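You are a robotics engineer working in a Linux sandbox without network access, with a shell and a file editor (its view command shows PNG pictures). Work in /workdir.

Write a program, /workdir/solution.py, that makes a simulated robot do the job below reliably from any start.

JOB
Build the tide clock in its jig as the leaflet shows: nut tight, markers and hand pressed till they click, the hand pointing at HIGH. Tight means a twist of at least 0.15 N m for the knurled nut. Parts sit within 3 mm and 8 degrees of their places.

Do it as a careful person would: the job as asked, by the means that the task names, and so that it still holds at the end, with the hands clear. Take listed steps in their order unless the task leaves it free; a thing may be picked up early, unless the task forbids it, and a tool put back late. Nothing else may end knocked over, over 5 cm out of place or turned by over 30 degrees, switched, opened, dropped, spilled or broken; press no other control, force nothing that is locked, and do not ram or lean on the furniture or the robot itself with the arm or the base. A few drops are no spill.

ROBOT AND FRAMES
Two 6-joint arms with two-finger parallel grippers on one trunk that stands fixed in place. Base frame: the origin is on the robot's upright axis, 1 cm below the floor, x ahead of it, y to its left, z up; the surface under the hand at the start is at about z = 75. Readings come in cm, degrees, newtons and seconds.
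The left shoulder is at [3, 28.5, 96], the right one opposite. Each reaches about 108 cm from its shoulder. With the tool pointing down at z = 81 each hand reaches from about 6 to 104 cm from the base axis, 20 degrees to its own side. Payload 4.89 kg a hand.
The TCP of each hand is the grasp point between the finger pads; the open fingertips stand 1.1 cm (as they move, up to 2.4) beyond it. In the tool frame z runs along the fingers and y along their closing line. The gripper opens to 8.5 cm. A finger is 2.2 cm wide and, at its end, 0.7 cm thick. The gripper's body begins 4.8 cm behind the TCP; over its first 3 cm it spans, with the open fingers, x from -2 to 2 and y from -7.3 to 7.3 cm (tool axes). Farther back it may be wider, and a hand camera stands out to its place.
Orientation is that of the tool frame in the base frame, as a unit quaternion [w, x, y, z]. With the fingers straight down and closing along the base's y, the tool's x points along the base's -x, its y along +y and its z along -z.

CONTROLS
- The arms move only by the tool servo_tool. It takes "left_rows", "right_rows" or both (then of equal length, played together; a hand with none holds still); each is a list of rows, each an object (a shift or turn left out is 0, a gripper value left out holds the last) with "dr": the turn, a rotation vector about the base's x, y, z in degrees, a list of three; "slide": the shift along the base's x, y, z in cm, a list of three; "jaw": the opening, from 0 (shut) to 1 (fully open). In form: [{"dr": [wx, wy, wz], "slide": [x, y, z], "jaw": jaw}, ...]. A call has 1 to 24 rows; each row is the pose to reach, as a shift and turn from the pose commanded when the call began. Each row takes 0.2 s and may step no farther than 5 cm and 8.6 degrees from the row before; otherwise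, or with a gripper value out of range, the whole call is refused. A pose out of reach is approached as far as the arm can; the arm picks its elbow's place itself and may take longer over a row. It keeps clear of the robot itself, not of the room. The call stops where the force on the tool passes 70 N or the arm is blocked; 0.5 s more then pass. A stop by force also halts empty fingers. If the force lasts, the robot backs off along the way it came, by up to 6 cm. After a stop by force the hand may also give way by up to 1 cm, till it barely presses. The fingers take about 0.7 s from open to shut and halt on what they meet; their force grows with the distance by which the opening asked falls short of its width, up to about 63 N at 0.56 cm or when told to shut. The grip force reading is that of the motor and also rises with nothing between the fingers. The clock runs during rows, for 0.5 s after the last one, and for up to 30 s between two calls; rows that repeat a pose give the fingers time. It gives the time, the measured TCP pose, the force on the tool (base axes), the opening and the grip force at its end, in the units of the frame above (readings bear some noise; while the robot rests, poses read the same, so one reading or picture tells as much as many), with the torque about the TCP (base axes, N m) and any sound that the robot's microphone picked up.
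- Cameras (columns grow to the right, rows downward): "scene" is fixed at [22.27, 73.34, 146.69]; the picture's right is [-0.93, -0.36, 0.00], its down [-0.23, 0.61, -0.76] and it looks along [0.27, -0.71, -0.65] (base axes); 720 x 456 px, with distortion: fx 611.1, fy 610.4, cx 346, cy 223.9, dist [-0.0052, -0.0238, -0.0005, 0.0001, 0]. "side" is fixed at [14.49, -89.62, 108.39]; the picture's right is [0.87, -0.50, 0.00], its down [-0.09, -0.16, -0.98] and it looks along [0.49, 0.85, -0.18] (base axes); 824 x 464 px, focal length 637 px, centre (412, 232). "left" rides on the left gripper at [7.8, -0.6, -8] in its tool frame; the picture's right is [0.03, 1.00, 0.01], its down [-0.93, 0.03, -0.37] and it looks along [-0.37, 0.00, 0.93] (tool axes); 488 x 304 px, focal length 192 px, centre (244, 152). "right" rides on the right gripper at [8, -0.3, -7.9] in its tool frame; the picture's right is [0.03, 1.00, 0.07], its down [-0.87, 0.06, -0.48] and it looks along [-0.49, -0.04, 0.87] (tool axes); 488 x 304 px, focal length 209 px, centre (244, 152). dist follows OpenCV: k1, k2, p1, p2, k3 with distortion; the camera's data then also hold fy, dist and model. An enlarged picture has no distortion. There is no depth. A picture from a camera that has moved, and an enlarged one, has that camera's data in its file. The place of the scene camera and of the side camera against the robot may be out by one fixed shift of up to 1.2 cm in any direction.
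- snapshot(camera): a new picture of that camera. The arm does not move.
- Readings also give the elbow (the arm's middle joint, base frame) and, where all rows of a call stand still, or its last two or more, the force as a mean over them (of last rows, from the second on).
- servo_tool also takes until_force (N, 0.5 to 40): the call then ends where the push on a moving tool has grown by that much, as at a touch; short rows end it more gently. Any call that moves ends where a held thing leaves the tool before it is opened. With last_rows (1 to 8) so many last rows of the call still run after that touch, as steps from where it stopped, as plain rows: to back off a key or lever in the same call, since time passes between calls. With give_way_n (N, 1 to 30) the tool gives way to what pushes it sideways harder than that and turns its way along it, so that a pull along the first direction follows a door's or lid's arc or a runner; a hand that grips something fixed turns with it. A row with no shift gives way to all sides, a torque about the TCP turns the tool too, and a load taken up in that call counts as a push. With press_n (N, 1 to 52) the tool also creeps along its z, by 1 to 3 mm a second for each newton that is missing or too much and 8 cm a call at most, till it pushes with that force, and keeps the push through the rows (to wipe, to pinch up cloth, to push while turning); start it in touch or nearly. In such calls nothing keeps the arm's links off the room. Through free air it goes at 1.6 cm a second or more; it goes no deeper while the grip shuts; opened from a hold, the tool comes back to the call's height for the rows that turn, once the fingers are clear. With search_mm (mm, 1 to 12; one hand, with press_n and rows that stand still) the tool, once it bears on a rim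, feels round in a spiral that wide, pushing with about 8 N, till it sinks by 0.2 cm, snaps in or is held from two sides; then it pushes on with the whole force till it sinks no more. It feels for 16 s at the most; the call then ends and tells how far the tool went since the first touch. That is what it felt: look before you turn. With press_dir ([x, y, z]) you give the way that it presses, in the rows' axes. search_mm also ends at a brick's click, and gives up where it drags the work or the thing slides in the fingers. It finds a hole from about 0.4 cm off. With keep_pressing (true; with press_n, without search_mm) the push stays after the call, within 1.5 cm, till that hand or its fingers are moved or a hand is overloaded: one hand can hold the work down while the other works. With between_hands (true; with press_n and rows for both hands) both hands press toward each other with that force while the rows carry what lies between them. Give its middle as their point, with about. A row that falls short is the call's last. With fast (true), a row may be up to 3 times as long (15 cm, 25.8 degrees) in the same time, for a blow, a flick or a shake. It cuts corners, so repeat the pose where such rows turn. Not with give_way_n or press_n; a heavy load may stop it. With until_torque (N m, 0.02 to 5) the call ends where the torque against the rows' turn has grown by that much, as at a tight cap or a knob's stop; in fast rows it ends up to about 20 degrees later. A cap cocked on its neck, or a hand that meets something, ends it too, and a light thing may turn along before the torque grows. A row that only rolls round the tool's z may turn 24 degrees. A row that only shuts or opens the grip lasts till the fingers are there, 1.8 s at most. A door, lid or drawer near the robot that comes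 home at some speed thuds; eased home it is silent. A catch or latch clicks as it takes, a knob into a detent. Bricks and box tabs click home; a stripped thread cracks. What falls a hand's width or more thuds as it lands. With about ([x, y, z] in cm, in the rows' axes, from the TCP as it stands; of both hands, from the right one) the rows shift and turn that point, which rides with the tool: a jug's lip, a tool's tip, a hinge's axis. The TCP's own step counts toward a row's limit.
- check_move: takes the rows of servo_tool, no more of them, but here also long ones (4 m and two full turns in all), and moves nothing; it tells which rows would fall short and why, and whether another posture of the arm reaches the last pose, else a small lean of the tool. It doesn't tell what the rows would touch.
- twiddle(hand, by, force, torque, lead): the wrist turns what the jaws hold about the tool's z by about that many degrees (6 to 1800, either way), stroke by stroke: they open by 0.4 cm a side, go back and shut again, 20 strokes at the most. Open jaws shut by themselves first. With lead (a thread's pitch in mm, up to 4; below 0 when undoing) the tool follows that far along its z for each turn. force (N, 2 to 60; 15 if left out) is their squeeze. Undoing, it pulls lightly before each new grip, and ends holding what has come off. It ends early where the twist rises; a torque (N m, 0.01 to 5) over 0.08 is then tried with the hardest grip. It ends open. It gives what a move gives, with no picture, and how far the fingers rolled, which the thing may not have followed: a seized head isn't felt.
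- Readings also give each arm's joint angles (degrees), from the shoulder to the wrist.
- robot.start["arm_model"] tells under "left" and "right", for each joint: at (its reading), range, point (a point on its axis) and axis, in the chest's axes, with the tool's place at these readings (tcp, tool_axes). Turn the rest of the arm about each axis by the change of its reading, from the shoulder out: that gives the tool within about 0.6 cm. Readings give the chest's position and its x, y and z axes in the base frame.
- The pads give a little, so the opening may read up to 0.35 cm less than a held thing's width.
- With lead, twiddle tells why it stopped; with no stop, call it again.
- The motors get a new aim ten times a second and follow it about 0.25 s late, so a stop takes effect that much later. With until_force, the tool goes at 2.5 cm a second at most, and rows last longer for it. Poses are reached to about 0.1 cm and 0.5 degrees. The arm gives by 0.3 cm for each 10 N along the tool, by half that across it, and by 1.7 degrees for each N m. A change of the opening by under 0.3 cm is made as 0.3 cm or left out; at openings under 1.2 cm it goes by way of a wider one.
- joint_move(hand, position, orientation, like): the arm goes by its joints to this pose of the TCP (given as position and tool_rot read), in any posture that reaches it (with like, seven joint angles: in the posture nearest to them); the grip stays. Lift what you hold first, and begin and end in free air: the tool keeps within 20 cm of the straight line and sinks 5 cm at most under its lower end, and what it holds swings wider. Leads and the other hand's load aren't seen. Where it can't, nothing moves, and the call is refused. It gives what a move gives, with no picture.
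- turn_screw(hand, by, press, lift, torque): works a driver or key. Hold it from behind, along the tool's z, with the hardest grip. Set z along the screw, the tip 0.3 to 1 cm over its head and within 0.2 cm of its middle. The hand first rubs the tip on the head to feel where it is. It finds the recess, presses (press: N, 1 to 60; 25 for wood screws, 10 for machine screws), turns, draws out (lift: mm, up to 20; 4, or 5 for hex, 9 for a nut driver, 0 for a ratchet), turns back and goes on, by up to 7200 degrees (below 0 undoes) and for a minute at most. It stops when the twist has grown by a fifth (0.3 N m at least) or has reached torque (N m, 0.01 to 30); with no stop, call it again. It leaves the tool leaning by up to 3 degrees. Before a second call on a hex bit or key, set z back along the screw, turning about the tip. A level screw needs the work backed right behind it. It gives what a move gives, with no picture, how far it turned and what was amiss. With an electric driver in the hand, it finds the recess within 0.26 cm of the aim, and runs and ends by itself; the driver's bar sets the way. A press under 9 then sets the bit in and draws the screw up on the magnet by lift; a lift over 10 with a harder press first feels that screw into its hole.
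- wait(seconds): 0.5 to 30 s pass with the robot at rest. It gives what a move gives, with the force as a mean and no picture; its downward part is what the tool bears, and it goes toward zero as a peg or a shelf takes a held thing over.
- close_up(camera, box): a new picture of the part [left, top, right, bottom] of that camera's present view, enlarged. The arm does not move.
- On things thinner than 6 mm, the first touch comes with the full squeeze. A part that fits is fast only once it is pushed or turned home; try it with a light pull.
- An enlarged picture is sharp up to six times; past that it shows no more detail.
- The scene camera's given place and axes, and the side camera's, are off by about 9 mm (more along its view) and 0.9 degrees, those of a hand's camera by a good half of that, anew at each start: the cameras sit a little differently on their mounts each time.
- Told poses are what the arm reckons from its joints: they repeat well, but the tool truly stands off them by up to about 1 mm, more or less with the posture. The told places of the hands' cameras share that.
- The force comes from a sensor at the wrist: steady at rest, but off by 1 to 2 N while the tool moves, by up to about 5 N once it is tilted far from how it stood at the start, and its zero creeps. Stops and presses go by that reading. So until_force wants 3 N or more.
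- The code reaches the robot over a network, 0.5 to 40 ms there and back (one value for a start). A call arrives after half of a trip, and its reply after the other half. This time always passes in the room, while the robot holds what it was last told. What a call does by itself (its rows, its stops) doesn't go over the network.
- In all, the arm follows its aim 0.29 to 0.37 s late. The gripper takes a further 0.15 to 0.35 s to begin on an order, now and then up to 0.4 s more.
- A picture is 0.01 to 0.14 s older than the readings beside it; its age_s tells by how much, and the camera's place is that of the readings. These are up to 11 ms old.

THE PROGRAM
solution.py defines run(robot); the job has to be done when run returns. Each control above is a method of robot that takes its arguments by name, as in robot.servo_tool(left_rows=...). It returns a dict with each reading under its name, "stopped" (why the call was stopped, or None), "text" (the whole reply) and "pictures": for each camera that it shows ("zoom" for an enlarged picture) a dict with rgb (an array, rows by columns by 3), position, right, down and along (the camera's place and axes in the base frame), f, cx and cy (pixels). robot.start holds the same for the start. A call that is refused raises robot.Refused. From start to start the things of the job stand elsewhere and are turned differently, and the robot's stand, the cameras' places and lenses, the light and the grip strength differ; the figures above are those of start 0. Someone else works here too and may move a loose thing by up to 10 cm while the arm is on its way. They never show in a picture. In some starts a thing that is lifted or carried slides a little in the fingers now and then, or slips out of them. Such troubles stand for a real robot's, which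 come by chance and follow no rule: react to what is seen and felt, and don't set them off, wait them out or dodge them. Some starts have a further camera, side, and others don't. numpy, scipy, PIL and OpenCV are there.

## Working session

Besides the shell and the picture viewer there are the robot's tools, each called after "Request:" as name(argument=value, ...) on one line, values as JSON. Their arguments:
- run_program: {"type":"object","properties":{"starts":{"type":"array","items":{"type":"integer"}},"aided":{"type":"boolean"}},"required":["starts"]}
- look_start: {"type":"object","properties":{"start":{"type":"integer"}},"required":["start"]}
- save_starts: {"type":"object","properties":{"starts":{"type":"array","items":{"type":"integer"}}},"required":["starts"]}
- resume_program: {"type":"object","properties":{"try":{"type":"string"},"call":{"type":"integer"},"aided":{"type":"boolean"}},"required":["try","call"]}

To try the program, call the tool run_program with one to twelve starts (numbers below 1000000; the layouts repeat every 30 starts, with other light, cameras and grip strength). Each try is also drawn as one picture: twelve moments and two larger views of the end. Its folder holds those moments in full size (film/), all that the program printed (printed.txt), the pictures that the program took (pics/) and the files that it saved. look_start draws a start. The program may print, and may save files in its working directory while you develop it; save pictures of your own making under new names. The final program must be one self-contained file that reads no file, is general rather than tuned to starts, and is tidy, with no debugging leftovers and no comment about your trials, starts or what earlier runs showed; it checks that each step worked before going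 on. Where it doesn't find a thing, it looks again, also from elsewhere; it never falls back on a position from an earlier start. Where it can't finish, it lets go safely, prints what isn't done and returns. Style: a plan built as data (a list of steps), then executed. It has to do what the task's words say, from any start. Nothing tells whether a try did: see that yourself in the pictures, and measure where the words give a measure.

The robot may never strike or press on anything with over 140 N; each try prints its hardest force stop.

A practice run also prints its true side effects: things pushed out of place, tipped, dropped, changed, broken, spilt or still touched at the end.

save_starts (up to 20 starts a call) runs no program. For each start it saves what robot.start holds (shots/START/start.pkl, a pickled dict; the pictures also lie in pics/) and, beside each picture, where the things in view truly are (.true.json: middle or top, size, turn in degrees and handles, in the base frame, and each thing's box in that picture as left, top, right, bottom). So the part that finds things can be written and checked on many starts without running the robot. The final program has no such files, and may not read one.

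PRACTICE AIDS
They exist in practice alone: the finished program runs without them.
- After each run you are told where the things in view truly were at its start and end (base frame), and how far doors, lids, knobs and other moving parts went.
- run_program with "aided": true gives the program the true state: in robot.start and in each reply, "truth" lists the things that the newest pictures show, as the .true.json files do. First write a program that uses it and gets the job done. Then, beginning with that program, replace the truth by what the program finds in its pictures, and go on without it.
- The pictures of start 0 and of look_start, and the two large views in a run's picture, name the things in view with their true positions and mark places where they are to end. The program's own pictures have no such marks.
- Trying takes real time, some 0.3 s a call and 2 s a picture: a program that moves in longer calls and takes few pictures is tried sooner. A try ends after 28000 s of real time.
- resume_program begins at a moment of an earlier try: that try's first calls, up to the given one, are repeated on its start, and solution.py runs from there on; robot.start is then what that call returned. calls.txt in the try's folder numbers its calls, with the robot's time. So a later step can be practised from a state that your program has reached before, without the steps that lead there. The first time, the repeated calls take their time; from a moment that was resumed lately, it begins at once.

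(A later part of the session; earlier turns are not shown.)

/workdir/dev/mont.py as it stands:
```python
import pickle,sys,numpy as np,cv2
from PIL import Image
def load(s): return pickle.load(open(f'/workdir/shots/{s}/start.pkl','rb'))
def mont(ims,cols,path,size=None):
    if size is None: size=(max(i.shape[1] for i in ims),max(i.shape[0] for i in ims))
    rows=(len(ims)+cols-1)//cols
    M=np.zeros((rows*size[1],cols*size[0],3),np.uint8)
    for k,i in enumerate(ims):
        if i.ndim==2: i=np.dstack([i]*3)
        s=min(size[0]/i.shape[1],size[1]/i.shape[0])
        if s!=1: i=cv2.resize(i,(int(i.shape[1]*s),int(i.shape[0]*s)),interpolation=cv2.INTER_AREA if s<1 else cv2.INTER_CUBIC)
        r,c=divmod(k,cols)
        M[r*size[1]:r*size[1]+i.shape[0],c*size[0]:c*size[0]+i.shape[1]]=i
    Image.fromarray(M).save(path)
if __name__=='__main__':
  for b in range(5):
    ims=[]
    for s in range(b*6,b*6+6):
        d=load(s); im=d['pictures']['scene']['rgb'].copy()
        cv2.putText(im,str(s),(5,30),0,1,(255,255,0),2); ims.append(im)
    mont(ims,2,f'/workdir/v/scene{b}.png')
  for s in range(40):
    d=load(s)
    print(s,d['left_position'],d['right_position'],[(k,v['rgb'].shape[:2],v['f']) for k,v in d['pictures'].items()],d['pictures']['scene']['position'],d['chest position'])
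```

```bash
cd /workdir && cat src/60_handle.py src/65_dial.py
```

```text
# ---------------------------------------------------------------- taking parts and putting them down

Handling = collections.namedtuple("Handling", [
    "level",    # the height on the part at which it is gripped
    "dip",      # how far the pads reach below that
    "width",
    "entry",    # the height over its seat at which it may first touch
    "enough"])  # and that from which it finds its seat by itself
HANDLING = {"movement": Handling(1.2, 0.42, 2 * CASE_HALF, POCKET_HEIGHT, 0.3),
            "washer": Handling(0.09, 0.3, 2 * WASHER_RADIUS, 2.07, 0.65),
            "nut": Handling(0.42, 0.25, 2 * NUT_RADIUS, 1.17, 0.3),
            "marker": Handling(0.5, 0.3, 2 * HEAD_RADIUS, STEM_LENGTH, 0.68),
            "hand": Handling(0.75, 0.42, 2 * HUB_RADIUS, 0.84, 0.5)}
SLIGHT_PITCHES, STEEP_PITCHES = (0, -15, 15, -30, 30), (-38, -44, 45, 52, 60)
PROBES = np.vstack([np.zeros(3), ring(0.22, 0, 6), ring(0.45, 0, 10)])

Grasp = collections.namedtuple("Grasp", "cost arm pose opening square")


def square_pinches(part, floor):
    """Tool poses that close squarely across a part's axis, with the width that they meet."""
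    level, dip, width = HANDLING[part.kind][:3]
    point, tilt = part.pose.world(Z * level), part.pose.tilt
    dip = min(dip if tilt < 30 else 0.72, point[2] - floor + 0.08)
    if 30 < tilt < 150:
        yaws = heading(part.pose.axis) + np.array([0, 180])
    else:
        yaws = part.pose.yaw + np.arange(0, 360, 90 if part.kind == "movement" else 15)
    for yaw, pitch in itertools.product(yaws, SLIGHT_PITCHES + (STEEP_PITCHES if tilt > 30 else ())):
        pose = pinch(point, tool(yaw, pitch), dip, width)
        if tilt > 30 and pitch:
            # The pads' leading corner will be their lowest once the part is turned: hold it back.
            ahead = unit(pose.axis * [1, 1, 0])
            pose = pose.shifted(ahead * min(0.0, 0.82 - ((pose.world(pad_rim(width)) - point) @ ahead).max()))
        yield pose, width * part.pose.s


def makeshift_pinches(part, floor):
    """Tool poses that close on a part's body from any side, to get it out of a corner."""
    body = part.pose.world(np.vstack(BODIES[part.kind][:1 + (part.kind == "marker")])) - part.middle
    dip = min(0.38, part.middle[2] - floor + 0.08)
    for yaw, pitch, slide in itertools.product(range(0, 360, 15), (0, -25, 25), (0, -0.7, 0.7)):
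        R = tool(heading(part.pose.axis) + yaw, pitch)
        span = body @ R[:, 1]
        point = part.middle + R[:, 1] * (span.max() + span.min()) / 2 + slide * np.cross(R[:, 1], Z)
        yield pinch(point, R, dip, np.ptp(span)), np.ptp(span)


def grasps(bench, part, pinches=square_pinches):
    """The ways to take a part, the easiest first."""
    obstacles, litter, found = bench.obstacles(part), bench.litter(), []
    floor = Obstacles(bench.floors()).top(part.middle + 0.3 * Z)
    for (pose, width), arm in itertools.product(pinches(part, floor), bench.rig.arms):
        for play in (1.1, 0.6):
            opening = min(width + play, FULL_OPENING)
            cost = obstacles.crowding(arm, pose, opening)
            if cost < np.inf:
                cost += (25 * max(0.0, 0.3 - litter.room(arm, pose, opening)) - 10 * play + abs(arm.roll(pose)) / 60
                         + (part.pose.tilt < 30) * angle_between(pose.axis, -Z) + 60 * (arm is not bench.arm))
                found.append(Grasp(cost, arm, pose, opening, pinches is square_pinches))
                break
    return sorted(found, key=lambda grasp: grasp.cost)


def interim_grasp(bench, part):
    """A grasp to lay a part down anew with: a square one that can turn it over, or else one on its ends."""
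    ways = grasps(bench, part)
    if ways:
        return min(ways, key=lambda way: way.cost + 2 * max(90, angle_between(way.pose.axis, -part.pose.axis)))
    ways = grasps(bench, part, makeshift_pinches)
    if ways:
        return min(ways, key=lambda way: way.cost - 60 * (way.pose.R[:, 1] @ part.pose.axis) ** 2)
    raise Setback("there is no room to grip the %s" % part.name)


def pad_clearance(bench, part, pose):
    """How much higher than at its seat a part has to stay for the pads to clear the dial."""
    if part.kind == "movement":
        return -np.inf
    return bench.dial.p[2] + 0.08 - pose.world(pad_rim(HANDLING[part.kind].width))[:, 2].min()


def best_spin(bench, arm, part, grip, seat):
    """The cost of the easiest way to bring a part, so gripped, to its seat, and its turn about the seat's axis."""
    handling, obstacles, found = HANDLING[part.kind], bench.obstacles(part), [(np.inf, 0)]
    lift = max(0.0, pad_clearance(bench, part, seat.holder(grip)))
    if lift < handling.enough and angle_between(grip.axis, -Z) < (4 if part.kind == "nut" else 64):
        for spin in (0,) if part.kind in ("movement", "hand") else range(0, 360, 15):
            pose = seat.spun(spin).holder(grip).shifted(lift * Z)
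            found.append((obstacles.crowding(arm, pose, handling.width + 0.9) + abs(arm.roll(pose)) / 60, spin))
    return min(found)


def direct_grasp(bench, part, seat):
    """The easiest grasp with which a part can be set straight into its seat, or None."""
    costs = ((grasp.cost + best_spin(bench, grasp.arm, part, grasp.pose.holding(part.pose), seat)[0], grasp)
             for grasp in grasps(bench, part) if grasp.square)
    fitting = list(itertools.islice((entry for entry in costs if entry[0] < np.inf), 6))
    return min(fitting, key=lambda entry: entry[0])[1] if fitting else None


def take(bench, part, grasp):
    arm, pose = grasp.arm, grasp.pose
    use(bench, arm)
    note("take", part.name, part.pose, arm.side, pose, grasp.cost, grasp.opening, grasp.square)
    bench.travel(arm, pose.shifted((5.0 if part.kind == "movement" else 3.0) * Z), grasp.opening)
    if angle_between(arm.pose.carrying(arm.camera).p - part.middle, Z) < 45:
        view = arm.picture(part.middle, 4 + 1.6 * HANDLING[part.kind].width)
        if not stands_there(view, part, 0.4):
            raise Setback("the %s is no longer where it was" % part.name)
    if arm.go(pose, stride=0.25, until_force=4)["stopped"]:
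        if arm.pose.p[2] > pose.p[2] + 0.3:
            raise Setback("the fingers met something beside the %s" % part.name)
        arm.shift(0.08 * Z)
    width = HANDLING[part.kind].width * bench.scale
    arm.set_jaws(width - 0.5)
    note("gripped", arm.opening, width)
    if not -0.35 < arm.opening - width < (0.2 if grasp.square else FULL_OPENING):
        raise Setback("the %s was not gripped" % part.name)
    grip = arm.pose.holding(part.pose)
    if grasp.square:
        across = max(grip.R.T[:2], key=lambda side: abs(side[1])) if part.kind == "movement" else None
        R = swing(grip.axis, grip.axis * [1, 0, 1]) if across is None else swing(across, across * Y)
        grip = grip.turned_about(MIDDLES[part.kind], R @ grip.R).shifted(-Y * grip.world(MIDDLES[part.kind]))
    arm.held, part.grip = part, grip
    carry(bench.rig, {arm: grip}, arm.aim.carrying(grip).shifted(3.2 * Z), stride=0.5)


def glide(start, goals, stride):
    """Evenly spaced poses from a start through the goals."""
    poses = []
    for a, b in zip((start,) + goals, goals):
        count = int(max(norm(b.p - a.p) / stride, norm(turn_between(a.R, b.R)) / 4)) + 1
        poses += [a.towards(b, (k + 1) / count) for k in range(count)]
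    return poses


def carry(rig, grips, *goals, stride=0.2):
    """Moves a thing that one or two hands hold; returns the force that acts on them together."""
    arm, grip = next(iter(grips.items()))
    poses = glide(arm.aim.carrying(grip), goals, stride) + [goals[-1]]
    if rig.play({arm: [pose.holder(grip) for pose in poses] for arm, grip in grips.items()})["stopped"]:
        raise Setback("a part was lost or stopped while it was carried")
    return sum(arm.force for arm in grips)


def regauge(bench, arm, seat):
    """Measures in one picture how the part sits between the fingers and where its seat is, which it returns."""
    part = arm.held
    part.pose = arm.pose.carrying(part.grip)
    view = arm.picture(part.middle - Z, {"movement": 13, "hand": 12}.get(part.kind, 8))
    spin = 5 * (part.kind in ("hand", "movement"))
    pose, share = fit_part([view], part.kind, part.pose, (0.2, 0.2, 0.2, 0, 0, spin, 0.2), (8, 4, 2, 2))
    free, share2 = fit_part([view], part.kind, part.pose, (0.2, 0.2, 0.2, 10, 10, 10, 0.2), (12, 8, 4, 2, 2))
    note("regauge", part.name, (pose.p - part.pose.p) @ arm.pose.R, pose.s / part.pose.s, share, (free.p - part.pose.p) @ arm.pose.R, turn_between(part.pose.R, free.R) @ arm.pose.R, share2)
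    if share > 0.5:
        part.grip = arm.pose.holding(Pose(pose.world(MIDDLES[part.kind]) - part.pose.s * pose.R @ MIDDLES[part.kind],
                                          pose.R, part.pose.s))
    for body in BODIES[part.kind]:
        view.hide(pose.world(body))
    if part.kind != "movement":
        dial, share = fit([view], bench.dial, dial_outline, (0.03, 0.03, 0.01, 0, 0, 0, 0), (6, 3, 2), "darkness")
        note("   seat", dial.p - bench.dial.p, share)
        if share > 0.5:
            return seat.shifted(dial.p - bench.dial.p)
    return seat


def feel_in(rig, grips, seat, entry, enough, lowest):
    """Lowers a carried thing onto its seat, giving way sideways and trying round about where it stands on a rim."""
    arm, grip = next(iter(grips.items()))
    for probe in PROBES:
        goal, height, push, stalls = seat.shifted(probe), entry, np.zeros(3), 0
        unloaded = carry(rig, grips, goal.shifted((entry + 0.35) * Z))
        while height > lowest if push[2] < 7 else norm(push[:2]) > 1.5 and stalls < 3:
            if push[2] < 7:
                height = max(lowest, height - 0.35)
            else:
                stalls += 1
            if norm(push[:2]) > 1.5:
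                goal = goal.shifted(np.clip(push * [1, 1, 0] / 50, -0.1, 0.1))
            push = carry(rig, grips, goal.shifted(height * Z)) - unloaded
        left = arm.pose.carrying(grip).p[2] - seat.p[2]
        note("felt", probe, goal.p - seat.p, left, height, push)
        if left < enough:
            return True
        carry(rig, grips, goal.shifted((entry + 0.6) * Z), stride=0.5)
    return False


def let_go(arm):
    part = arm.held
    part.pose = arm.pose.carrying(part.grip)
    arm.go(Pose(np.r_[arm.aim.p[:2], max(arm.aim.p[2], arm.pose.p[2])], arm.aim.R))
    arm.set_jaws(arm.opening + 0.9)
    arm.held = part.grip = None
    arm.shift((5.0 if part.kind == "movement" else 3.2) * Z, stride=0.8)


def free_places(bench):
    """Clear places on the bench, the roomiest first."""
    places = Pose(np.r_[bench.jig.p[:2], bench.table], bench.jig.R).world(box(range(-18, 4, 2), range(-38, 32, 2), (0,)))
    room = np.min([field.distance(places + Z) for field in (bench.obstacles(TOP), bench.litter())], 0)
    chosen = []
    for k in np.argsort(0.05 * norm(places - bench.jig.p, axis=1) - np.minimum(room, 8.0)):
        if room[k] > 3.0 and all(norm(places[k] - other) > 7 for other in chosen):
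            chosen.append(places[k])
    return chosen


def resting_poses(bench, arm):
    """Tool poses that lay the held part down at a clear place: a marker on its side, all else upright."""
    part, obstacles = arm.held, bench.obstacles()
    body = np.vstack([part.grip.world(np.vstack(BODIES[part.kind])), pad_rim(arm.opening)])
    tilt = 86.0 if part.kind == "marker" else 0.0
    pitch = min(range(-38, 61, 2), key=lambda pitch: abs(angle_between(tool(0, pitch) @ part.grip.axis, Z) - tilt)
                + abs(pitch) / 5)
    for place in free_places(bench):
        poses = [Pose(np.r_[(place - R @ part.grip.p)[:2], bench.table - (body @ R[2]).min()], R)
                 for R in (tool(yaw, pitch) for yaw in range(0, 360, 30))]
        costs = [obstacles.crowding(arm, pose, arm.opening + 0.9) + abs(arm.roll(pose)) / 60 for pose in poses]
        yield from (poses[k] for k in np.argsort(costs) if costs[k] < np.inf)


def lay_down(bench, arm, seat=None):
    """Puts the held part on the bench, if possible so that it can be taken to the given seat from there."""
    part = arm.held
    poses = list(itertools.islice(resting_poses(bench, arm), 40))
    if not poses:
        raise NoWay("there is no place to lay the %s down" % part.name)
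    handy = (pose for pose in poses if seat and direct_grasp(bench, Part(part.kind, pose.carrying(part.grip)), seat))
    pose = next(handy, poses[0])
    note("lay down", part.name, pose.carrying(part.grip))
    bench.travel(arm, pose.shifted(2.5 * Z))
    arm.go(pose.shifted(-0.6 * Z), stride=0.25, until_force=4)
    let_go(arm)
    forget(bench, part)


def forget(bench, part):
    """Keeps of a loose part only about where it should be."""
    bench.parts.remove(part)
    bench.last_seen = part.middle
    if part.name in TINTS:
        level = Obstacles(bench.floors()).top(part.middle + Z) + 0.7
        bench.spots.append(Spot(np.r_[part.middle[:2], level], np.array(TINTS[part.name]), 9.0, part.name))


def fetch(bench, name, place):
    """Takes up a part so that it can go to its place; lays it down anew where that needs another grip."""
    for _ in range(4):
        part = find_movement(bench, bench.arm) if name == "movement" else seek(bench, bench.arm, name)
        grasp = direct_grasp(bench, part, bench.seat(place))
        if grasp:
            take(bench, part, grasp)
            return part
        take(bench, part, interim_grasp(bench, part))
        lay_down(bench, bench.arm, bench.seat(place))
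    raise Setback("no grip was found with which the %s can be fitted" % name)


def bring(bench, name, place):
    """Fetches a part and lowers it onto its seat; it is still held afterwards."""
    part = fetch(bench, name, place)
    arm, handling = bench.arm, HANDLING[part.kind]
    for _ in range(2):
        cost, spin = best_spin(bench, arm, part, part.grip, bench.seat(place))
        if cost == np.inf:
            break
        seat = bench.seat(place).spun(spin)
        note("bring", name, seat.holder(part.grip), cost)
        bench.travel(arm, seat.holder(part.grip).shifted((handling.entry + 2.2) * Z))
        seat = regauge(bench, arm, seat)
        pose = seat.holder(part.grip)
        arm.go(pose.shifted((handling.entry + 0.9) * Z), stride=0.25)
        arm.aim = arm.aim.towards(arm.pose, 0.6)
        lowest = max(-0.25, pad_clearance(bench, part, pose))
        if feel_in(bench.rig, {arm: part.grip}, seat, handling.entry, handling.enough, lowest):
            return part
    raise Setback("the %s did not go into its place" % name)


# ---------------------------------------------------------------- carrying the dial between both hands

SPREAD = 7.0                                # the fingers' opening along the dial's edge
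SQUEEZE = 11.0                              # newtons
DIAL_ENTRY = SPINDLE_TOP - CASE_HEIGHT
# How far a hand leans outward, and how high over the dial's underside its fingers' corners bear.
STANCES = ((12, -0.25), (4, -0.25), (25, 0.35), (40, 0.4), (55, 0.45), (10, 0.8))


def edge_grip(scale, side, facing, lean, level):
    """The dial's pose in the frame of a hand that bears on one edge, its camera facing in (1) or out (-1)."""
    R = turn(Y * lean) @ tool(90 - 90 * facing)
    corner = R @ [0.75 * facing, 0, fingertip(SPREAD) - 0.35]
    hand = Pose(np.array([scale * DIAL_HALF + 0.35, 0, level - scale * DIAL_THICK]) - corner, R)
    return hand.holding(Pose(np.zeros(3), turn(-Z * side), scale))


def inward(grip):
    """The direction from a hand to the dial's middle, in the tool's frame."""
    return unit(grip.p - grip.axis * (grip.p @ grip.axis))


def apart(grips, gap):
    return {arm: grip.shifted(gap * inward(grip)) for arm, grip in grips.items()}


def dial_ways(bench, start, goal):
    """The corners of the dial's way over the spindle, turning either way round."""
    top = max(start.p[2] + 2.0, goal.p[2] + 2.0, bench.jig.world(Z * (SPINDLE_TOP + DIAL_THICK))[2] + 1.8)
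    angle = wrap(goal.yaw - start.yaw)
    for whole in (angle, angle - 360 * np.sign(angle))[:1 + (abs(angle) > 150)]:
        yield tuple(Pose(np.r_[start.towards(goal, t).p[:2], top], turn(Z * (start.yaw + t * whole)), start.s)
                    for t in (0, 0.5, 1))


def dial_plans(bench, start, goal):
    """Grips for both hands with the way on which they can carry the dial, the surest first."""
    obstacles, plans = bench.obstacles(DIAL_BODY), []
    for way, side in itertools.product(dial_ways(bench, start, goal), (0, 90, 180, 270)):
        stations, options = [start.shifted(5 * Z)] + glide(start, (start,) + way + (goal,), 4.0), {}
        for arm in bench.rig.arms:
            options[arm] = []
            for (rank, stance), facing in itertools.product(enumerate(STANCES), (1, -1)):
                grip = edge_grip(start.s, side + 90 - 90 * arm.sign, facing, *stance)
                poses = [station.holder(grip) for station in stations]
                wide = [station.holder(grip.shifted(1.2 * inward(grip))) for station in (start, goal)]
                if (all(map(arm.reaches, poses + wide)) and np.abs(np.diff([arm.roll(p) for p in poses])).max() < 90
                        and all(obstacles.room(arm, pose, SPREAD) > 0.1 for pose in wide + poses)):
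                    options[arm].append((rank, grip, poses))
        crossing = max(abs(wrap(station.yaw + side - 90)) for station in stations)
        for left, right in itertools.product(*options.values()):
            plans.append((left[0] + right[0] + (crossing / 60) ** 2, way, left, right))
    for cost, way, left, right in sorted(plans, key=lambda plan: plan[0]):
        if bench.rig.can_follow({arm: thinned(arm.path(arm.aim, poses[0]), 6) + thinned(poses, 18)
                                 for arm, (_, _, poses) in zip(bench.rig.arms, (left, right))}):
            note("dial plan", cost, left[0], right[0], left[2][0], right[2][0])
            yield {bench.left: left[1], bench.right: right[1]}, way


def squeeze(rig, grips, dial, unloaded):
    """Moves the hands together or apart till they hold the dial firmly; returns the new grips."""
    for _ in range(12):
        force = np.mean([(unloaded[arm] - arm.pose.R.T @ arm.force) @ inward(grip) for arm, grip in grips.items()])
        note("squeeze", force)
        if abs(force - SQUEEZE) < 2.5:
            return grips
        grips = apart(grips, np.clip((force - SQUEEZE) / 35, -0.2, 0.2))
        rig.play({arm: [dial.holder(grip)] * 2 for arm, grip in grips.items()})
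    raise Setback("the dial is not between the hands")


def dial_in_view(arm, expected):
    """The dial's pose as the camera of a hand at its edge sees it."""
    pose, share = fit([arm.picture()], expected, face_outline, (0.3, 0.3, 0.1, 1, 1, 2, 0), (8, 4, 2, 2))
    note("dial in view", pose.p - expected.p, turn_between(expected.R, pose.R), share)
    if share < 0.5:
        raise Setback("the dial is not where it should be")
    return pose


def move_dial(bench, grips, way, goal, entry):
    """Takes the dial between both hands and sets it down at the goal, or else back where it was."""
    rig, start = bench.rig, bench.dial
    for arm, grip in apart(grips, 1.2).items():
        bench.travel(arm, start.holder(grip).shifted(5 * Z), SPREAD)
    seen = dial_in_view(bench.left, start)
    if norm(seen.p - start.p) > 0.4:
        raise Setback("the dial has been moved")
    if rig.play({arm: glide(arm.aim, (start.holder(grip),), 0.4) for arm, grip in apart(grips, 1.2).items()},
                until_force=5)["stopped"]:
        raise Setback("the fingers met something beside the dial")
    unloaded = {arm: arm.pose.R.T @ arm.force for arm in grips}
    bench.left.dial = bench.right.dial = None
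    try:
        rig.play({arm: glide(arm.aim, (start.holder(grip),), 0.25) for arm, grip in grips.items()})
        grips = squeeze(rig, grips, start, unloaded)
        for corner in way:
            carry(rig, grips, corner, stride=0.8)
            grips = squeeze(rig, grips, corner, unloaded)
        seen = dial_in_view(bench.left, way[-1])
        grips = {arm: arm.aim.holding(seen) for arm in grips}
        bench.dial = goal
        if not feel_in(rig, grips, goal, entry, 0.4, -0.3):
            bench.dial = start
            carry(rig, grips, *way[::-1], stride=0.8)
            feel_in(rig, grips, start, 0.5, np.inf, -0.3)
            raise Setback("the dial did not go into its place")
    finally:
        outward = {arm: -1.3 * arm.aim.R @ inward(grip) for arm, grip in grips.items()}
        rig.play({arm: glide(arm.aim, (arm.aim.shifted(d), arm.aim.shifted(d + 6 * Z)), 0.5) for arm, d in outward.items()})
```

```bash
cd /workdir && cat src/70_job.py src/80_run.py dev/trace.py dev/full.py dev/build.sh dev/res.sh dev/core.py dev/l.sh dev/ed.py
```

```text
# ---------------------------------------------------------------- the steps of the job

NUT_START, NUT_TORQUE, THREAD_PITCH = 0.85, 0.25, 1.0   # cm over the dial's face, N m, mm
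HAND_SEAT = 1.23
HARDEST_PRESS = 62.0
ATTEMPTS = 5


def fit_movement(bench):
    part = bring(bench, "movement", None)
    let_go(bench.arm)
    views = from_two_sides(bench, bench.arm, bench.jig.p + 2 * Z, 22, 13)
    part.pose, share = fit(views, part.pose, movement_outline, (0.3, 0.3, 0.3, 3, 3, 3, 0), (8, 4, 2, 2), "hues")
    off = bench.jig.holding(part.pose)
    note("movement sits", off, share)
    if share < 0.4 or norm(off.p) > 0.3 or norm(turn_between(np.eye(3), off.R)) > 4:
        raise Setback("the movement does not sit in the jig's pocket")
    part.fitted = True


def fit_dial(bench):
    seat = Pose(bench.jig.world(Z * (CASE_HEIGHT + DIAL_THICK)), bench.jig.R, bench.scale)
    seat.p[:2] = (seat.p[:2] + bench.parts[0].pose.world(Z * THREAD_TOP)[:2]) / 2
    for _ in range(4):
        bench.park(bench.right)
        bench.arm = bench.left
        try:
            measure_dial(bench, bench.left)
        except Setback:
            find_dial(bench, bench.left)
            measure_dial(bench, bench.left)
        dial = bench.dial
        note("dial off", seat.holding(dial))
        if norm(dial.p - seat.p) < 0.3 and norm(turn_between(dial.R, seat.R)) < 2.5:
            return
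        plan = next(dial_plans(bench, dial, seat), None)
        if plan:
            move_dial(bench, *plan, seat, DIAL_ENTRY)
        else:
            turn_dial(bench, seat)
    raise Setback("the dial does not lie in the jig")


def turn_dial(bench, seat):
    """Turns the dial where it lies, so that the hands can carry it the rest of the way in one go."""
    angle = wrap(seat.yaw - bench.dial.yaw)
    for step in sorted(range(-135, 136, 15), key=lambda step: abs(wrap(angle - step)) + 0.9 * abs(step)):
        turned = bench.dial.spun(step)
        plan = next(dial_plans(bench, bench.dial, turned), None)
        if plan and any(dial_plans(bench, turned, seat)):
            return move_dial(bench, *plan, turned, 0.5)
    raise Setback("the hands cannot both get at the dial")


def fit_washer(bench):
    part = bring(bench, "washer", np.zeros(3))
    let_go(bench.arm)
    part.pose = bench.seat(np.zeros(3))
    if not stands_there(bench.look(bench.arm, part.middle, 19, 6, Z - 0.3 * X), part, 0.4):
        raise Setback("the washer does not lie on the dial")
    part.fitted = True


def fit_nut(bench):
    part = waiting(bench, "nut") or bring(bench, "nut", Z * NUT_START)
    arm, height = bench.arm, NUT_START
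    R = tool(arm.aim.yaw + 180)
    if not arm.held:
        bench.travel(arm, pinch(bench.dial.world(4 * Z), R, 0.25, 2 * NUT_RADIUS))
    arm.held = part.grip = None
    part.pose, part.seated = bench.seat(Z * WASHER_THICK), True
    for _ in range(7):
        arm.go(pinch(bench.dial.world(Z * (height + 0.48)), R, 0.25, 2 * NUT_RADIUS), stride=0.25,
               opening=2 * NUT_RADIUS + 0.9)
        reply = bench.rig.call("twiddle", hand=arm.side, by=1800, force=20, torque=NUT_TORQUE, lead=THREAD_PITCH)
        arm.aim, height = arm.pose, max(WASHER_THICK, height - 0.3)
        arm.set_jaws(2 * NUT_RADIUS + 0.9)
        if "torque asked" in str(reply["stopped"]):
            break
    else:
        raise Setback("the nut does not come tight")
    arm.shift(3.5 * Z, stride=0.8)
    bench.left.dial = bench.right.dial = None
    measure_dial(bench, arm)
    if not stands_there(bench.look(arm, part.middle, 19, 7, Z - X), part):
        raise Setback("the nut is not down on the washer")
    part.fitted = True


def waiting(bench, name):
    """The part of this name that stands at its seat and is not yet made fast, if there is one."""
    return next((part for part in bench.parts if part.name == name and not part.fitted), None)


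def push_till_click(rig, arm, clicks, most):
    """Presses down harder and harder till a click has been heard, and eases off again."""
    start = arm.pose
    unloaded = arm.force[2] - 25 * (start.p[2] - arm.aim.p[2])
    while rig.clicks == clicks and arm.force[2] - unloaded < most and start.p[2] - arm.pose.p[2] < 1.0:
        if arm.shift(-0.3 * Z)["stopped"]:
            break
    arm.go(Pose(np.r_[arm.aim.p[:2], arm.pose.p[2]], arm.aim.R), stride=0.8)
    return rig.clicks > clicks


def press_home(bench, part, height, clicks):
    """Presses on a part that stands in its seat with the shut fingers, unless it has clicked already."""
    arm, top = bench.arm, part.pose.world(Z * height)
    if bench.rig.clicks == clicks:
        felt = bench.touch(arm, top, part)
        note("proud", felt - top[2])
        clicked = push_till_click(bench.rig, arm, clicks, HARDEST_PRESS)
        note("pressed", arm.pose.world(pad_rim(0.0))[:, 2].min() - top[2])
        arm.shift(3 * Z)
        if not clicked:
            raise Setback("the %s did not click" % part.name)
    part.fitted = True


def fit_marker(bench, hour, colour):
    clicks, part = bench.rig.clicks, waiting(bench, colour + " marker")
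    if not part:
        part = bring(bench, colour + " marker", HOURS[hour])
        let_go(bench.arm)
        part.pose, part.seated = bench.seat(HOURS[hour]), True
    press_home(bench, part, HEAD_HEIGHT, clicks)


def fit_hand(bench):
    clicks, part = bench.rig.clicks, waiting(bench, "hand")
    if not part:
        part = bring(bench, "hand", Z * HAND_SEAT)
        push_till_click(bench.rig, bench.arm, clicks, 25.0)
        let_go(bench.arm)
        part.pose, part.seated = bench.seat(Z * HAND_SEAT), True
    press_home(bench, part, HUB_HEIGHT, clicks)


def inspect(bench, markers):
    """Checks in a last look that every marker and the hand are as the leaflet shows."""
    view = bench.look(bench.arm, bench.dial.p, 26, 20, Z - 0.1 * X)
    for hour, colour in markers:
        if marker_colour(tint_at(view, bench.dial.world(HOURS[hour] + ring(0.5, 1.3, 12)))) != colour:
            raise Setback("the marker at %d o'clock is not %s" % (hour or 12, colour))
    hand, share = fit([view], bench.seat(Z * HAND_SEAT), hand_outline, (0.1, 0.1, 0, 0, 0, 8, 0), (8, 4, 2), "hues")
    note("hand", bench.dial.holding(hand), share)
    if share < 0.5 or abs(wrap(hand.yaw - bench.dial.yaw)) > 7:
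        raise Setback("the hand does not point at HIGH")


def recover(bench):
    """Frees the hands after a setback and drops what is no longer sure."""
    for arm in bench.rig.arms:
        part = arm.held
        if part and arm.opening > HANDLING[part.kind].width * bench.scale - 0.35:
            arm.shift(Z * np.clip(bench.table + 12 - arm.pose.p[2], 0, 4), stride=0.8)
            lay_down(bench, arm)
            continue
        if part:
            part.pose = arm.pose.carrying(part.grip)
            arm.held = part.grip = None
        if arm.pose.p[2] < bench.table + 12:
            arm.set_jaws(arm.opening + 0.6)
            arm.shift(4 * Z, stride=0.8)
    for part in [part for part in bench.parts if not part.fitted]:
        if not (part.seated and stands_there(bench.look(bench.arm, part.middle, 22, 9), part, 0.45)):
            forget(bench, part)


def assembly(marker_steps):
    """The leaflet's steps as (what is done, how, further arguments)."""
    markers = [marker for step in marker_steps for marker in step]
    return ([("set the movement into the jig", fit_movement, ()),
             ("lay the dial over the movement", fit_dial, ()),
             ("look over the small parts", look_over_parts, ()),
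             ("put the washer on", fit_washer, ()),
             ("screw the nut tight", fit_nut, ())]
            + [("press the %s marker in at %d o'clock" % (colour, hour or 12), fit_marker, (hour, colour))
               for hour, colour in markers]
            + [("press the hand on, pointing at HIGH", fit_hand, ()),
               ("check the finished clock", inspect, (markers,))])


def persist(bench, title, action, arguments):
    """Carries out one step, trying again after setbacks."""
    for attempts_left in reversed(range(ATTEMPTS)):
        try:
            return action(bench, *arguments)
        except (Setback, bench.rig.robot.Refused) as setback:
            print("%s: %s" % (title, setback))
            note("SETBACK", title, setback)
            recover(bench)
            if not attempts_left:
                raise Setback(setback) from None


def run(robot):
    bench, remaining = Bench(robot), [("find the dial, the jig and the leaflet", take_stock, ())]
    try:
        remaining = assembly(persist(bench, *remaining[0]))
        while remaining:
            persist(bench, *remaining[0])
            remaining.pop(0)
        print("The tide clock is built.")
    except (Setback, robot.Refused) as setback:
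        print("Stopped: %s. Not done: %s." % (setback, "; ".join(title for title, _, _ in remaining)))
    for arm in bench.rig.arms:
        try:
            bench.park(arm)
        except (Setback, robot.Refused):
            arm.shift(5 * Z)

# ---- dev tracing
import pickle as _pk, io as _io, time as _time, traceback as _tb
np.set_printoptions(precision=2,suppress=True,linewidth=250)
_LOG=open('log.txt','w'); NCALL=[0]; VERB=[True]; _T=[0.0]
def note(*a):
    print(f'#{NCALL[0]}',*[f'{x:.3f}' if isinstance(x,(float,np.floating)) else x for x in a],file=_LOG,flush=True)
class _Proxy:
    def __init__(s,r): s._r=r; s.start=r.start; s.Refused=r.Refused
    def __getattr__(s,n):
        f=getattr(s._r,n)
        def g(**k):
            dt=_time.process_time()-_T[0]
            if dt>4: note('  . cpu',dt)
            NCALL[0]+=1
            try: r=f(**k)
            finally: _T[0]=_time.process_time()
            if n in('snapshot','close_up'): note('  . pic',k.get('camera'))
            if n=='check_move' and 'every row is in reach' not in r['text']: note('  . check',r['text'][:200].replace('\n',' '))
            return r
        return g
_call=Rig.call
def _tcall(self,control,**kw):
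    r=_call(self,control,**kw)
    extra={k:v for k,v in r.items() if not k.startswith(('left_','right_','chest','left j','right j')) and k not in('text','pictures','truth','time_s') and v is not None}
    if extra.get('stopped'): extra={k:v for k,v in extra.items() if not k.startswith('stopped ')};extra['stopped']=extra['stopped'].replace('the force on the tool changed by as much as was asked','FORCE').split('; the commanded')[0]
    o={k:v for k,v in kw.items() if not k.endswith('_rows')}
    s=f"  . t{r['time_s']} {control if control!='servo_tool' else ''} {o or ''}"
    for a in self.arms:
        if a.side+'_rows' in kw or kw.get('hand')==a.side: s+=f" {a.side[0].upper()}{a.pose.p} F{a.force} T{a.torque} w{a.opening} g{r[a.side+'_grasp_force']}"
    if any(k not in('stopped','heard') for k in extra) and control=='servo_tool': s='!!'+s
    note(s,extra or '')
    return r
Rig.call=_tcall
Pose.__repr__=lambda s:f"<{s.p} yaw{s.yaw:.1f} tilt{s.tilt:.1f} s{s.s:.4f}>"
class _P(_pk.Pickler):
    def persistent_id(s,o):
        if isinstance(o,_Proxy): return 'robot'
        if isinstance(o,type) and globals().get(o.__name__) is o and o.__module__==Pose.__module__: return o.__name__
def checkpoint(bench,tag,**more):
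    st=bench.rig.state; bench.rig.state=None
    with open(f'ck_{NCALL[0]}_{tag}.pkl','wb') as f: _P(f,protocol=1).dump(dict(bench=bench,n=NCALL[0],**more))
    bench.rig.state=st; note('CHECKPOINT',tag)
def restore(robot,blob):
    class U(_pk.Unpickler):
        def persistent_load(s,k): return robot if k=='robot' else globals()[k]
    d=U(_io.BytesIO(blob)).load(); d['bench'].rig.state=robot.start; NCALL[0]=d['n']
    return d
_BLOB=None
def run(robot):
    robot=_Proxy(robot);k0=0
    try:
        if _BLOB:
            import base64;d=restore(robot,base64.b64decode(_BLOB));b,steps,k0=d['bench'],d['steps'],d.get('k',0)
        else:
            b=Bench(robot);steps=persist(b,'stock',take_stock,());note(steps)
        for k,step in enumerate(assembly(steps)):
            if k<k0: continue
            if k>=globals().get('_STOP',99): break
            checkpoint(b,str(k),steps=steps,k=k);note('STEP',step[0])
            persist(b,*step)
        else: print('DONE');note('DONE')
        for a in b.rig.arms: b.park(a)
    except Exception: note(_tb.format_exc()); print(_tb.format_exc()[-400:])
#!/bin/bash
# build.sh [dev files...]: all of src, then the dev files
cd /workdir; cat src/*.py > solution.py
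for f in "$@"; do cat dev/$f.py >> solution.py; done
python -m py_compile solution.py && wc -l solution.py
#!/bin/bash
# res.sh RUNDIR K [STOP] [extra dev files]: build a program that resumes at step K
cd /workdir; f=$(ls runs/$1/ck_*_$2.pkl | tail -1); dev/build.sh trace full "${@:4}" >/dev/null
echo "_BLOB='$(base64 -w0 $f)'" >> solution.py; echo "_STOP=${3:-99}" >> solution.py; echo $f
import glob as _g
for _f in sorted(_g.glob('/workdir/src/*.py')): exec(compile(open(_f).read(),_f,'exec'))
np.set_printoptions(precision=3,suppress=True,linewidth=170)
def top(views,F,xr,yr,res,grid=1,gain=1.3):
    xs=np.arange(xr[1],xr[0],-res);ys=np.arange(yr[1],yr[0],-res)
    M=np.zeros((len(xs),len(ys),3),np.float32)
    for v in views:
        im,ok=v.flat(F,xs,ys);M[ok]=im[ok]
    M=np.clip(M*gain,0,255).astype(np.uint8)
    if grid:
      for x in np.arange(np.ceil(xr[0]/grid)*grid,xr[1],grid):
        r=int(round((xr[1]-x)/res))
        cv2.putText(M,f'{x:g}',(0,r+4),0,.35,(255,0,255),1)
        for y in np.arange(np.ceil(yr[0]/grid)*grid,yr[1],grid):
            c=int(round((yr[1]-y)/res));M[max(r-1,0):r+1,max(c-1,0):c+1]=(255,0,255)
            cv2.putText(M,f'{y:g}',(c-6,10),0,.35,(255,0,255),1)
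    return M
Pose.__repr__=lambda s:f"<{s.p.round(2)} yaw{s.yaw:.1f} tilt{s.tilt:.1f} s{s.s:.4f}>"
def note(*a): print(*[f'{x:.3f}' if isinstance(x,(float,np.floating)) else x for x in a])
import pickle as _pk
class _R:
    def check_move(s,**k): return {'text':'every row is in reach'}
def ck(run,k):
    from util import rundir
    class U(_pk.Unpickler):
        def persistent_load(s,k): return _R() if k=='robot' else globals()[k]
    b=U(open(_g.glob(f'{rundir(run)}/ck_*_{k}.pkl')[0],'rb')).load()['bench']
    return b
_B={}
def view_of(run,n,arm):
    from util import bycall,lp
    if run not in _B: _B[run]=bycall(run)
    return View(lp(_B[run][n]),arm.mount,arm.white)
#!/bin/bash
# l.sh RUN [from [to [width]]]: notes of a run
f=$(ls /workdir/runs/${1/./_start}/log.txt /workdir/runs/$1_*/log.txt 2>/dev/null | head -1)
awk -v a=${2:-0} -v b=${3:-99999} '{n=substr($1,2)+0; if ($1!~/^#/ || (n>=a && n<=b)) print}' $f | grep -E "${ALL:+.|}"'twiddle|!!|heard|cpu|\. check|^#[0-9]+ +[a-zA-Z]|^[^#]' | grep -v -e CHECKP -e '\. pic' | sed -e 's/ s[01]\.[0-9]*>/>/g' -e "s/{'hand.*lead': 1.0}//" -e 's/  */ /g' | cut -c1-${4:-170}
def sub(p,*pairs):
    p=_f(p);s=open(p).read()
    for a,b in zip(pairs[::2],pairs[1::2]):
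        assert s.count(a)==1,(p,a,s.count(a)); s=s.replace(a,b)
    open(p,'w').write(s)
def cut(p,a,b,new=''):
    p=_f(p);s=open(p).read();i=s.index(a);j=s.index(b,i+1) if b else len(s);open(p,'w').write(s[:i]+new+s[j:])
def _f(p):
    import glob
    return glob.glob(f'/workdir/src/{p}*')[0] if isinstance(p,int) or p[0].isdigit() else '/workdir/'+p
```

```bash
cd /workdir && cat dev/util.py dev/p.py dev/truths.py dev/g13.py; ls runs | tail -20; ls shots | head -40; nproc; free -g
```

```text
import json,glob,numpy as np,cv2,os,sys
from PIL import Image
sys.path.insert(0,'/workdir/dev'); sys.path.insert(0,'/workdir')
from mont import mont,load
def lp(path):
    path=path.replace('.png','').replace('.json','')
    d=json.load(open(path+'.json'))
    for k in('position','right','down','along'): d[k]=np.array(d[k])
    d['rgb']=np.array(Image.open(path+'.png').convert('RGB')); d['name']=os.path.basename(path)
    return d
def pics(run,pat='*'):
    return [lp(p) for p in sorted(glob.glob(f'/workdir/runs/{run}/pics/{pat}.png'),key=lambda s:int(os.path.basename(s).split('_')[0]))]
def stitch(ps):
    f=ps[0]['f']
    x0=min(-p['cx']*f/p['f'] for p in ps);y0=min(-p['cy']*f/p['f'] for p in ps)
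    x1=max((p['rgb'].shape[1]-p['cx'])*f/p['f'] for p in ps);y1=max((p['rgb'].shape[0]-p['cy'])*f/p['f'] for p in ps)
    M=np.zeros((int(y1-y0)+1,int(x1-x0)+1,3),np.uint8)
    for p in ps:
        s=f/p['f']
        A=np.array([[s,0,-p['cx']*s-x0],[0,s,-p['cy']*s-y0]])
        cv2.warpAffine(p['rgb'],A,M.shape[1::-1],dst=M,borderMode=cv2.BORDER_TRANSPARENT)
    return M
def save(a,name): Image.fromarray(np.ascontiguousarray(a)).save('/workdir/v/'+name)
def draw(v,items,up=1,crop=None,gain=1.):
    "items: list of (pose, edges)"
    im=np.clip(v.rgb*gain,0,255).astype(np.uint8)
    im=cv2.resize(im,None,fx=up,fy=up,interpolation=cv2.INTER_CUBIC)
    for pose,edges in items:
        for loc,n in edges:
            if len(loc)==0: continue
            for u in (v.project(pose.world(loc))+.5)*up-.5:
                i,j=int(round(u[1])),int(round(u[0]))
                if 0<=i<im.shape[0] and 0<=j<im.shape[1]: im[i,j]=(255,0,255)
    if crop is not None:
        c=(v.project(np.array(crop[0]))*up).astype(int);h=int(crop[1]*v.pixels_per_cm(np.array(crop[0]))*up/2)
        im=cv2.getRectSubPix(im,(2*h,2*h),(float(c[0]),float(c[1])))
    return np.ascontiguousarray(im[::-1,::-1])
def rundir(r): return sorted(glob.glob(f'/workdir/runs/{r}')+glob.glob(f'/workdir/runs/{r}_*')+glob.glob('/workdir/runs/'+r.replace('.','_start')))[0]
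def bycall(r):
    run=rundir(r)
    fs=[f for f in sorted(glob.glob(f'{run}/pics/*.png'),key=lambda s:int(os.path.basename(s).split('_')[0])) if '/000_' not in f]
    ns=[int(l.split()[0][1:]) for l in open(run+'/log.txt') if '  . pic' in l]
    fs=fs[len(fs)-len(ns):]
    return dict(zip(ns,fs))
"p.py RUN COLS callno... : montage of pictures by call number"
import sys;sys.path.insert(0,'/workdir/dev')
from util import *
B=bycall(sys.argv[1]);ims=[]
for a in sys.argv[3:]:
  for n in range(int(a.split(':')[0]),int(a.split(':')[-1])+1):
    if n in B:
        im=np.array(Image.open(B[n]).convert('RGB'))
        if im.shape[1]==488: im=im[::-1,::-1].copy()
        cv2.putText(im,str(n),(3,18),0,.6,(255,255,0),2); ims.append(im)
c=int(sys.argv[2]); w=min(488,1400//c)
mont(ims,c,'/workdir/v/m.png',size=(w,w*304//488))
import json,glob
def truth(s):
    T={}
    for f in glob.glob(f'/workdir/shots/{s}/pics/*.true.json'):
        for t in json.load(open(f))['things']:
            T[(t['name'],tuple(t['centre']))]=t
    return list(T.values())
if __name__=='__main__':
  for s in range(40):
    T=truth(s)
    o=[]
    for t in sorted(T,key=lambda t:t['name']):
        if t['name']!='sea glass marker': o.append(f"{t['name'].split()[-1]} {t['centre']} y{t['yaw']:.0f} t{t['tilt']} {t['size']}")
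    m=[t for t in T if t['name']=='sea glass marker']
    print(s,'; '.join(o))
    print('     ',len(m),{tuple(t['size']) for t in m},{t['centre'][2] for t in m if not t['tilt']},[(t['centre'],t['tilt']) for t in m if t['tilt']])
from util import *
from core import *
b=ck('019.31',8)
for sp in b.spots: print(sp.p,sp.tint,round(sp.strength,2),sp.name,round(unlikeness(sp.tint,'white marker'),1))
sp=min(b.spots,key=lambda s:norm(s.p-[56.9,-40.6,75.8]))
for n in (304,307):
    v=view_of('019.31',n,b.right)
    print([(s.p,s.tint,s.strength) for s in spots_in(v,sp.p,1.8)])
008_start0
008_start1
009_start0
010_start0
011_start0
012_start0
012_start2
012_start27
013_start0
014_start0
015_start0
016_start0
017_start0
018_start0
019_start31
019_start32
019_start33
019_start34
019_start35
019_start36
0
1
10
11
12
13
14
15
16
17
18
19
2
20
21
22
23
24
25
26
27
28
29
3
30
31
32
33
34
35
36
37
38
39
4
5
6
7
8
9
2
               total        used        free      shared  buff/cache   available
Mem:               3           0           3           0           0           3
Swap:              0           0           0
```

View /workdir/start0/pics/000_scene.png

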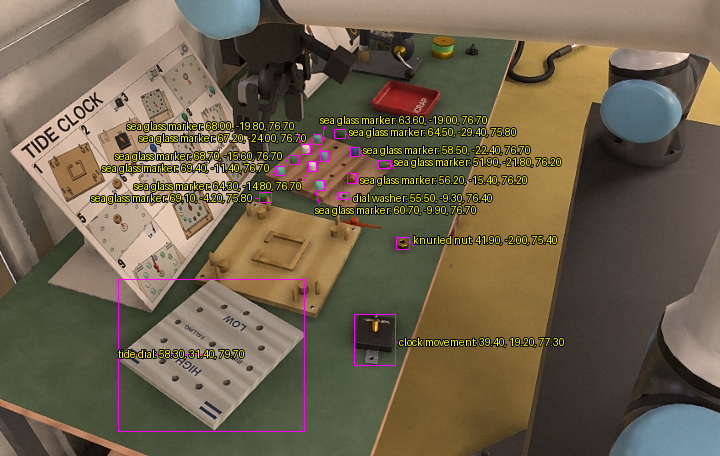

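```bash
cd /workdir && dev/l.sh 019.34 150 99999 190 | head -70
```

```text
#151 stands marker [ 0.01 -0.1 0. ] 1.000
#151 stands marker [-0.04 -0.07 0. ] 1.000
#151 stands marker [ 0.01 -0.06 0. ] 1.000
#151 stands marker [ 0. -0.06 0. ] 1.000
#151 stands marker [ 0.01 -0.07 0. ] 1.000
#151 stands marker [-0.01 -0.06 0. ] 1.000
#151 stands marker [-0.02 -0.06 0. ] 1.000
#151 stands marker [-0.01 -0.06 0. ] 1.000
#154 stands washer [0.02 0.08 0. ] 1.000
#154 stands marker [0.01 0.07 0. ] 1.000
#154 stands marker [0.04 0.08 0. ] 1.000
#154 stands marker [0.03 0.08 0. ] 1.000
#154 STEP put the washer on
#154 take washer <[ 55.97 -22.82 75.46] yaw0.0 tilt0.0> right <[ 55.97 -22.82 77.66] yaw180.0 tilt180.0> -6.533 3.062 True
#157 stands washer [0.08 0.12 0. ] 0.783
#159 gripped 2.030 1.962
#160 bring washer <[60.69 -0.48 80.28] yaw-161.6 tilt179.7> 13.931
#163 regauge washer [-0.05 -0.02 -0.04] 1.013 0.867 [-0.05 -0.02 -0.04] [ 0.11 0.01 -1.88] 0.846
#163 seat [ 0.01 -0.01 -0.01] 0.876
#170 felt [0. 0. 0.] [0. 0. 0.] 0.326 0.322 [0.3 0.3 0.3]
#176 stands washer [ 0.01 -0.03 0. ] 0.890
#176 STEP screw the nut tight
#182 made out nut <[ 47.55 -24.23 74.22] yaw-17.0 tilt0.0> 0.847 [ 0.33 -0.81]
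#182 take nut <[ 47.55 -24.23 74.22] yaw-17.0 tilt0.0> right <[ 47.55 -24.23 76.78] yaw-167.0 tilt180.0> -1.913 3.236 True
#185 stands nut [-0.02 0.02 0. ] 0.890
#187 gripped 2.090 2.136
#188 bring nut <[60.73 -0.46 81.48] yaw-162.0 tilt179.9> 3.512
#191 regauge nut [ 0.01 -0.02 0.01] 1.020 0.889 [ 0.03 -0.01 0.02] [-2.22 4.34 1.17] 0.879
#191 seat [ 0.01 0.01 -0.01] 0.783
#198 felt [0. 0. 0.] [0. 0. 0.] -0.081 -0.250 [-1.2 -0.5 5.2]
#200 . t317.9 twiddle R[60.76 -0.49 81.42] F[-0.3 -0.3 0.1] T[ 0.05 -0.05 -0.01] w3.17 g0.1 {'fingers rolled': 1040.0, 'strokes': 7}
#203 . t393.5 twiddle R[60.74 -0.48 81.1 ] F[-0.4 -0.4 0. ] T[ 0.07 -0.06 -0.03] w3.2 g0.0 {'stopped': 'the twist at the wrist rose to the torque asked for', 'fingers rolled': 882.0, 'stroke
#211 dial measured right <[60.68 -0.48 78.05] yaw4.3 tilt0.3> 0.971
#214 stands nut [ 0.14 -0.03 0. ] 0.886
#214 STEP press the blue marker in at 12 o'clock
#214 take blue marker <[ 68.88 -32.03 75.65] yaw0.0 tilt0.0> right <[ 68.88 -32.03 78.26] yaw150.0 tilt180.0> -0.827 2.751 True
#217 stands blue marker [-0.05 -0.01 0. ] 1.000
#219 gripped 1.600 1.651
#220 bring blue marker <[67.39 0.03 80.67] yaw-160.9 tilt180.0> 9.755
#223 regauge blue marker [0.03 0. 0.03] 0.967 0.905 [0.01 0.01 0.01] [-0.3 -4.57 -0.98] 1.000
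#223 seat [-0. -0.05 -0.01] 0.927
#229 felt [0. 0. 0.] [0. 0. 0.] 0.033 -0.155 [-0.2 0.1 4.5]
#235 proud 0.065
#238 . t440.6 R[67.4 0.08 81.73] F[-4.5 -2.6 16.9] T[-0.02 0.08 -0.03] w0.0 g38.0 {'heard': 'snap'}
#239 pressed -0.055
#240 STEP press the white marker in at 3 o'clock
#240 take white marker <[ 60.91 -20.95 75.65] yaw0.0 tilt0.0> right <[ 60.91 -20.95 78.26] yaw150.0 tilt180.0> -0.647 2.751 True
#243 stands white marker [0.02 0.05 0. ] 1.000
#245 gripped 1.600 1.651
#246 bring white marker <[61.21 -7.15 80.67] yaw-160.7 tilt179.7> 9.665
#249 regauge white marker [ 0.01 -0.04 0.01] 0.985 0.837 [-0.02 -0.04 -0.01] [-0.57 -5.78 1.84] 0.872
#249 seat [-0.08 -0.02 -0.01] 0.630
#255 felt [0. 0. 0.] [0. 0. 0.] 0.017 -0.128 [ 0.8 -0.2 2.4]
#261 proud 0.067
#264 . t475.9 R[61.24 -7.1 81.72] F[-3.5 -1. 18.9] T[-0.03 0.14 -0.01] w0.0 g38.1 {'heard': 'snap'}
#265 pressed -0.073
#266 STEP press the brown marker in at 6 o'clock
#266 take brown marker <[ 66.44 -23.79 75.65] yaw0.0 tilt0.0> right <[ 66.44 -23.79 78.26] yaw150.0 tilt180.0> -0.519 2.751 True
#269 stands brown marker [ 0.01 -0.01 0. ] 1.000
#271 gripped 1.640 1.651
#272 bring brown marker <[54.04 -0.95 80.66] yaw-145.5 tilt179.7> 9.974
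#275 regauge brown marker [ 0.01 -0.01 0.01] 0.959 1.000 [ 0.01 -0.01 0.01] [-0.14 1.05 1.09] 1.000
#275 seat [-0.06 0.1 -0.01] 0.976
#281 felt [0. 0. 0.] [0. 0. 0.] 0.014 -0.130 [ 0.2 -0.2 2.2]
#287 proud 0.054
#290 . t511.9 R[54.05 -0.96 81.74] F[-4.1 -2.4 18.8] T[-0.04 0.01 -0.02] w0.0 g38.2 {'heard': 'snap'}
#291 pressed -0.067
#292 STEP press the white marker in at 9 o'clock
#298 made out marker <[ 62.19 -43.38 74.96] yaw-53.7 tilt90.0> 0.976 [-0.01 -0.01]
#298 take white marker <[ 62.19 -43.38 74.96] yaw-53.7 tilt90.0> right <[ 61.93 -43. 76.98] yaw96.3 tilt180.0> 22.291 3.431 False
```

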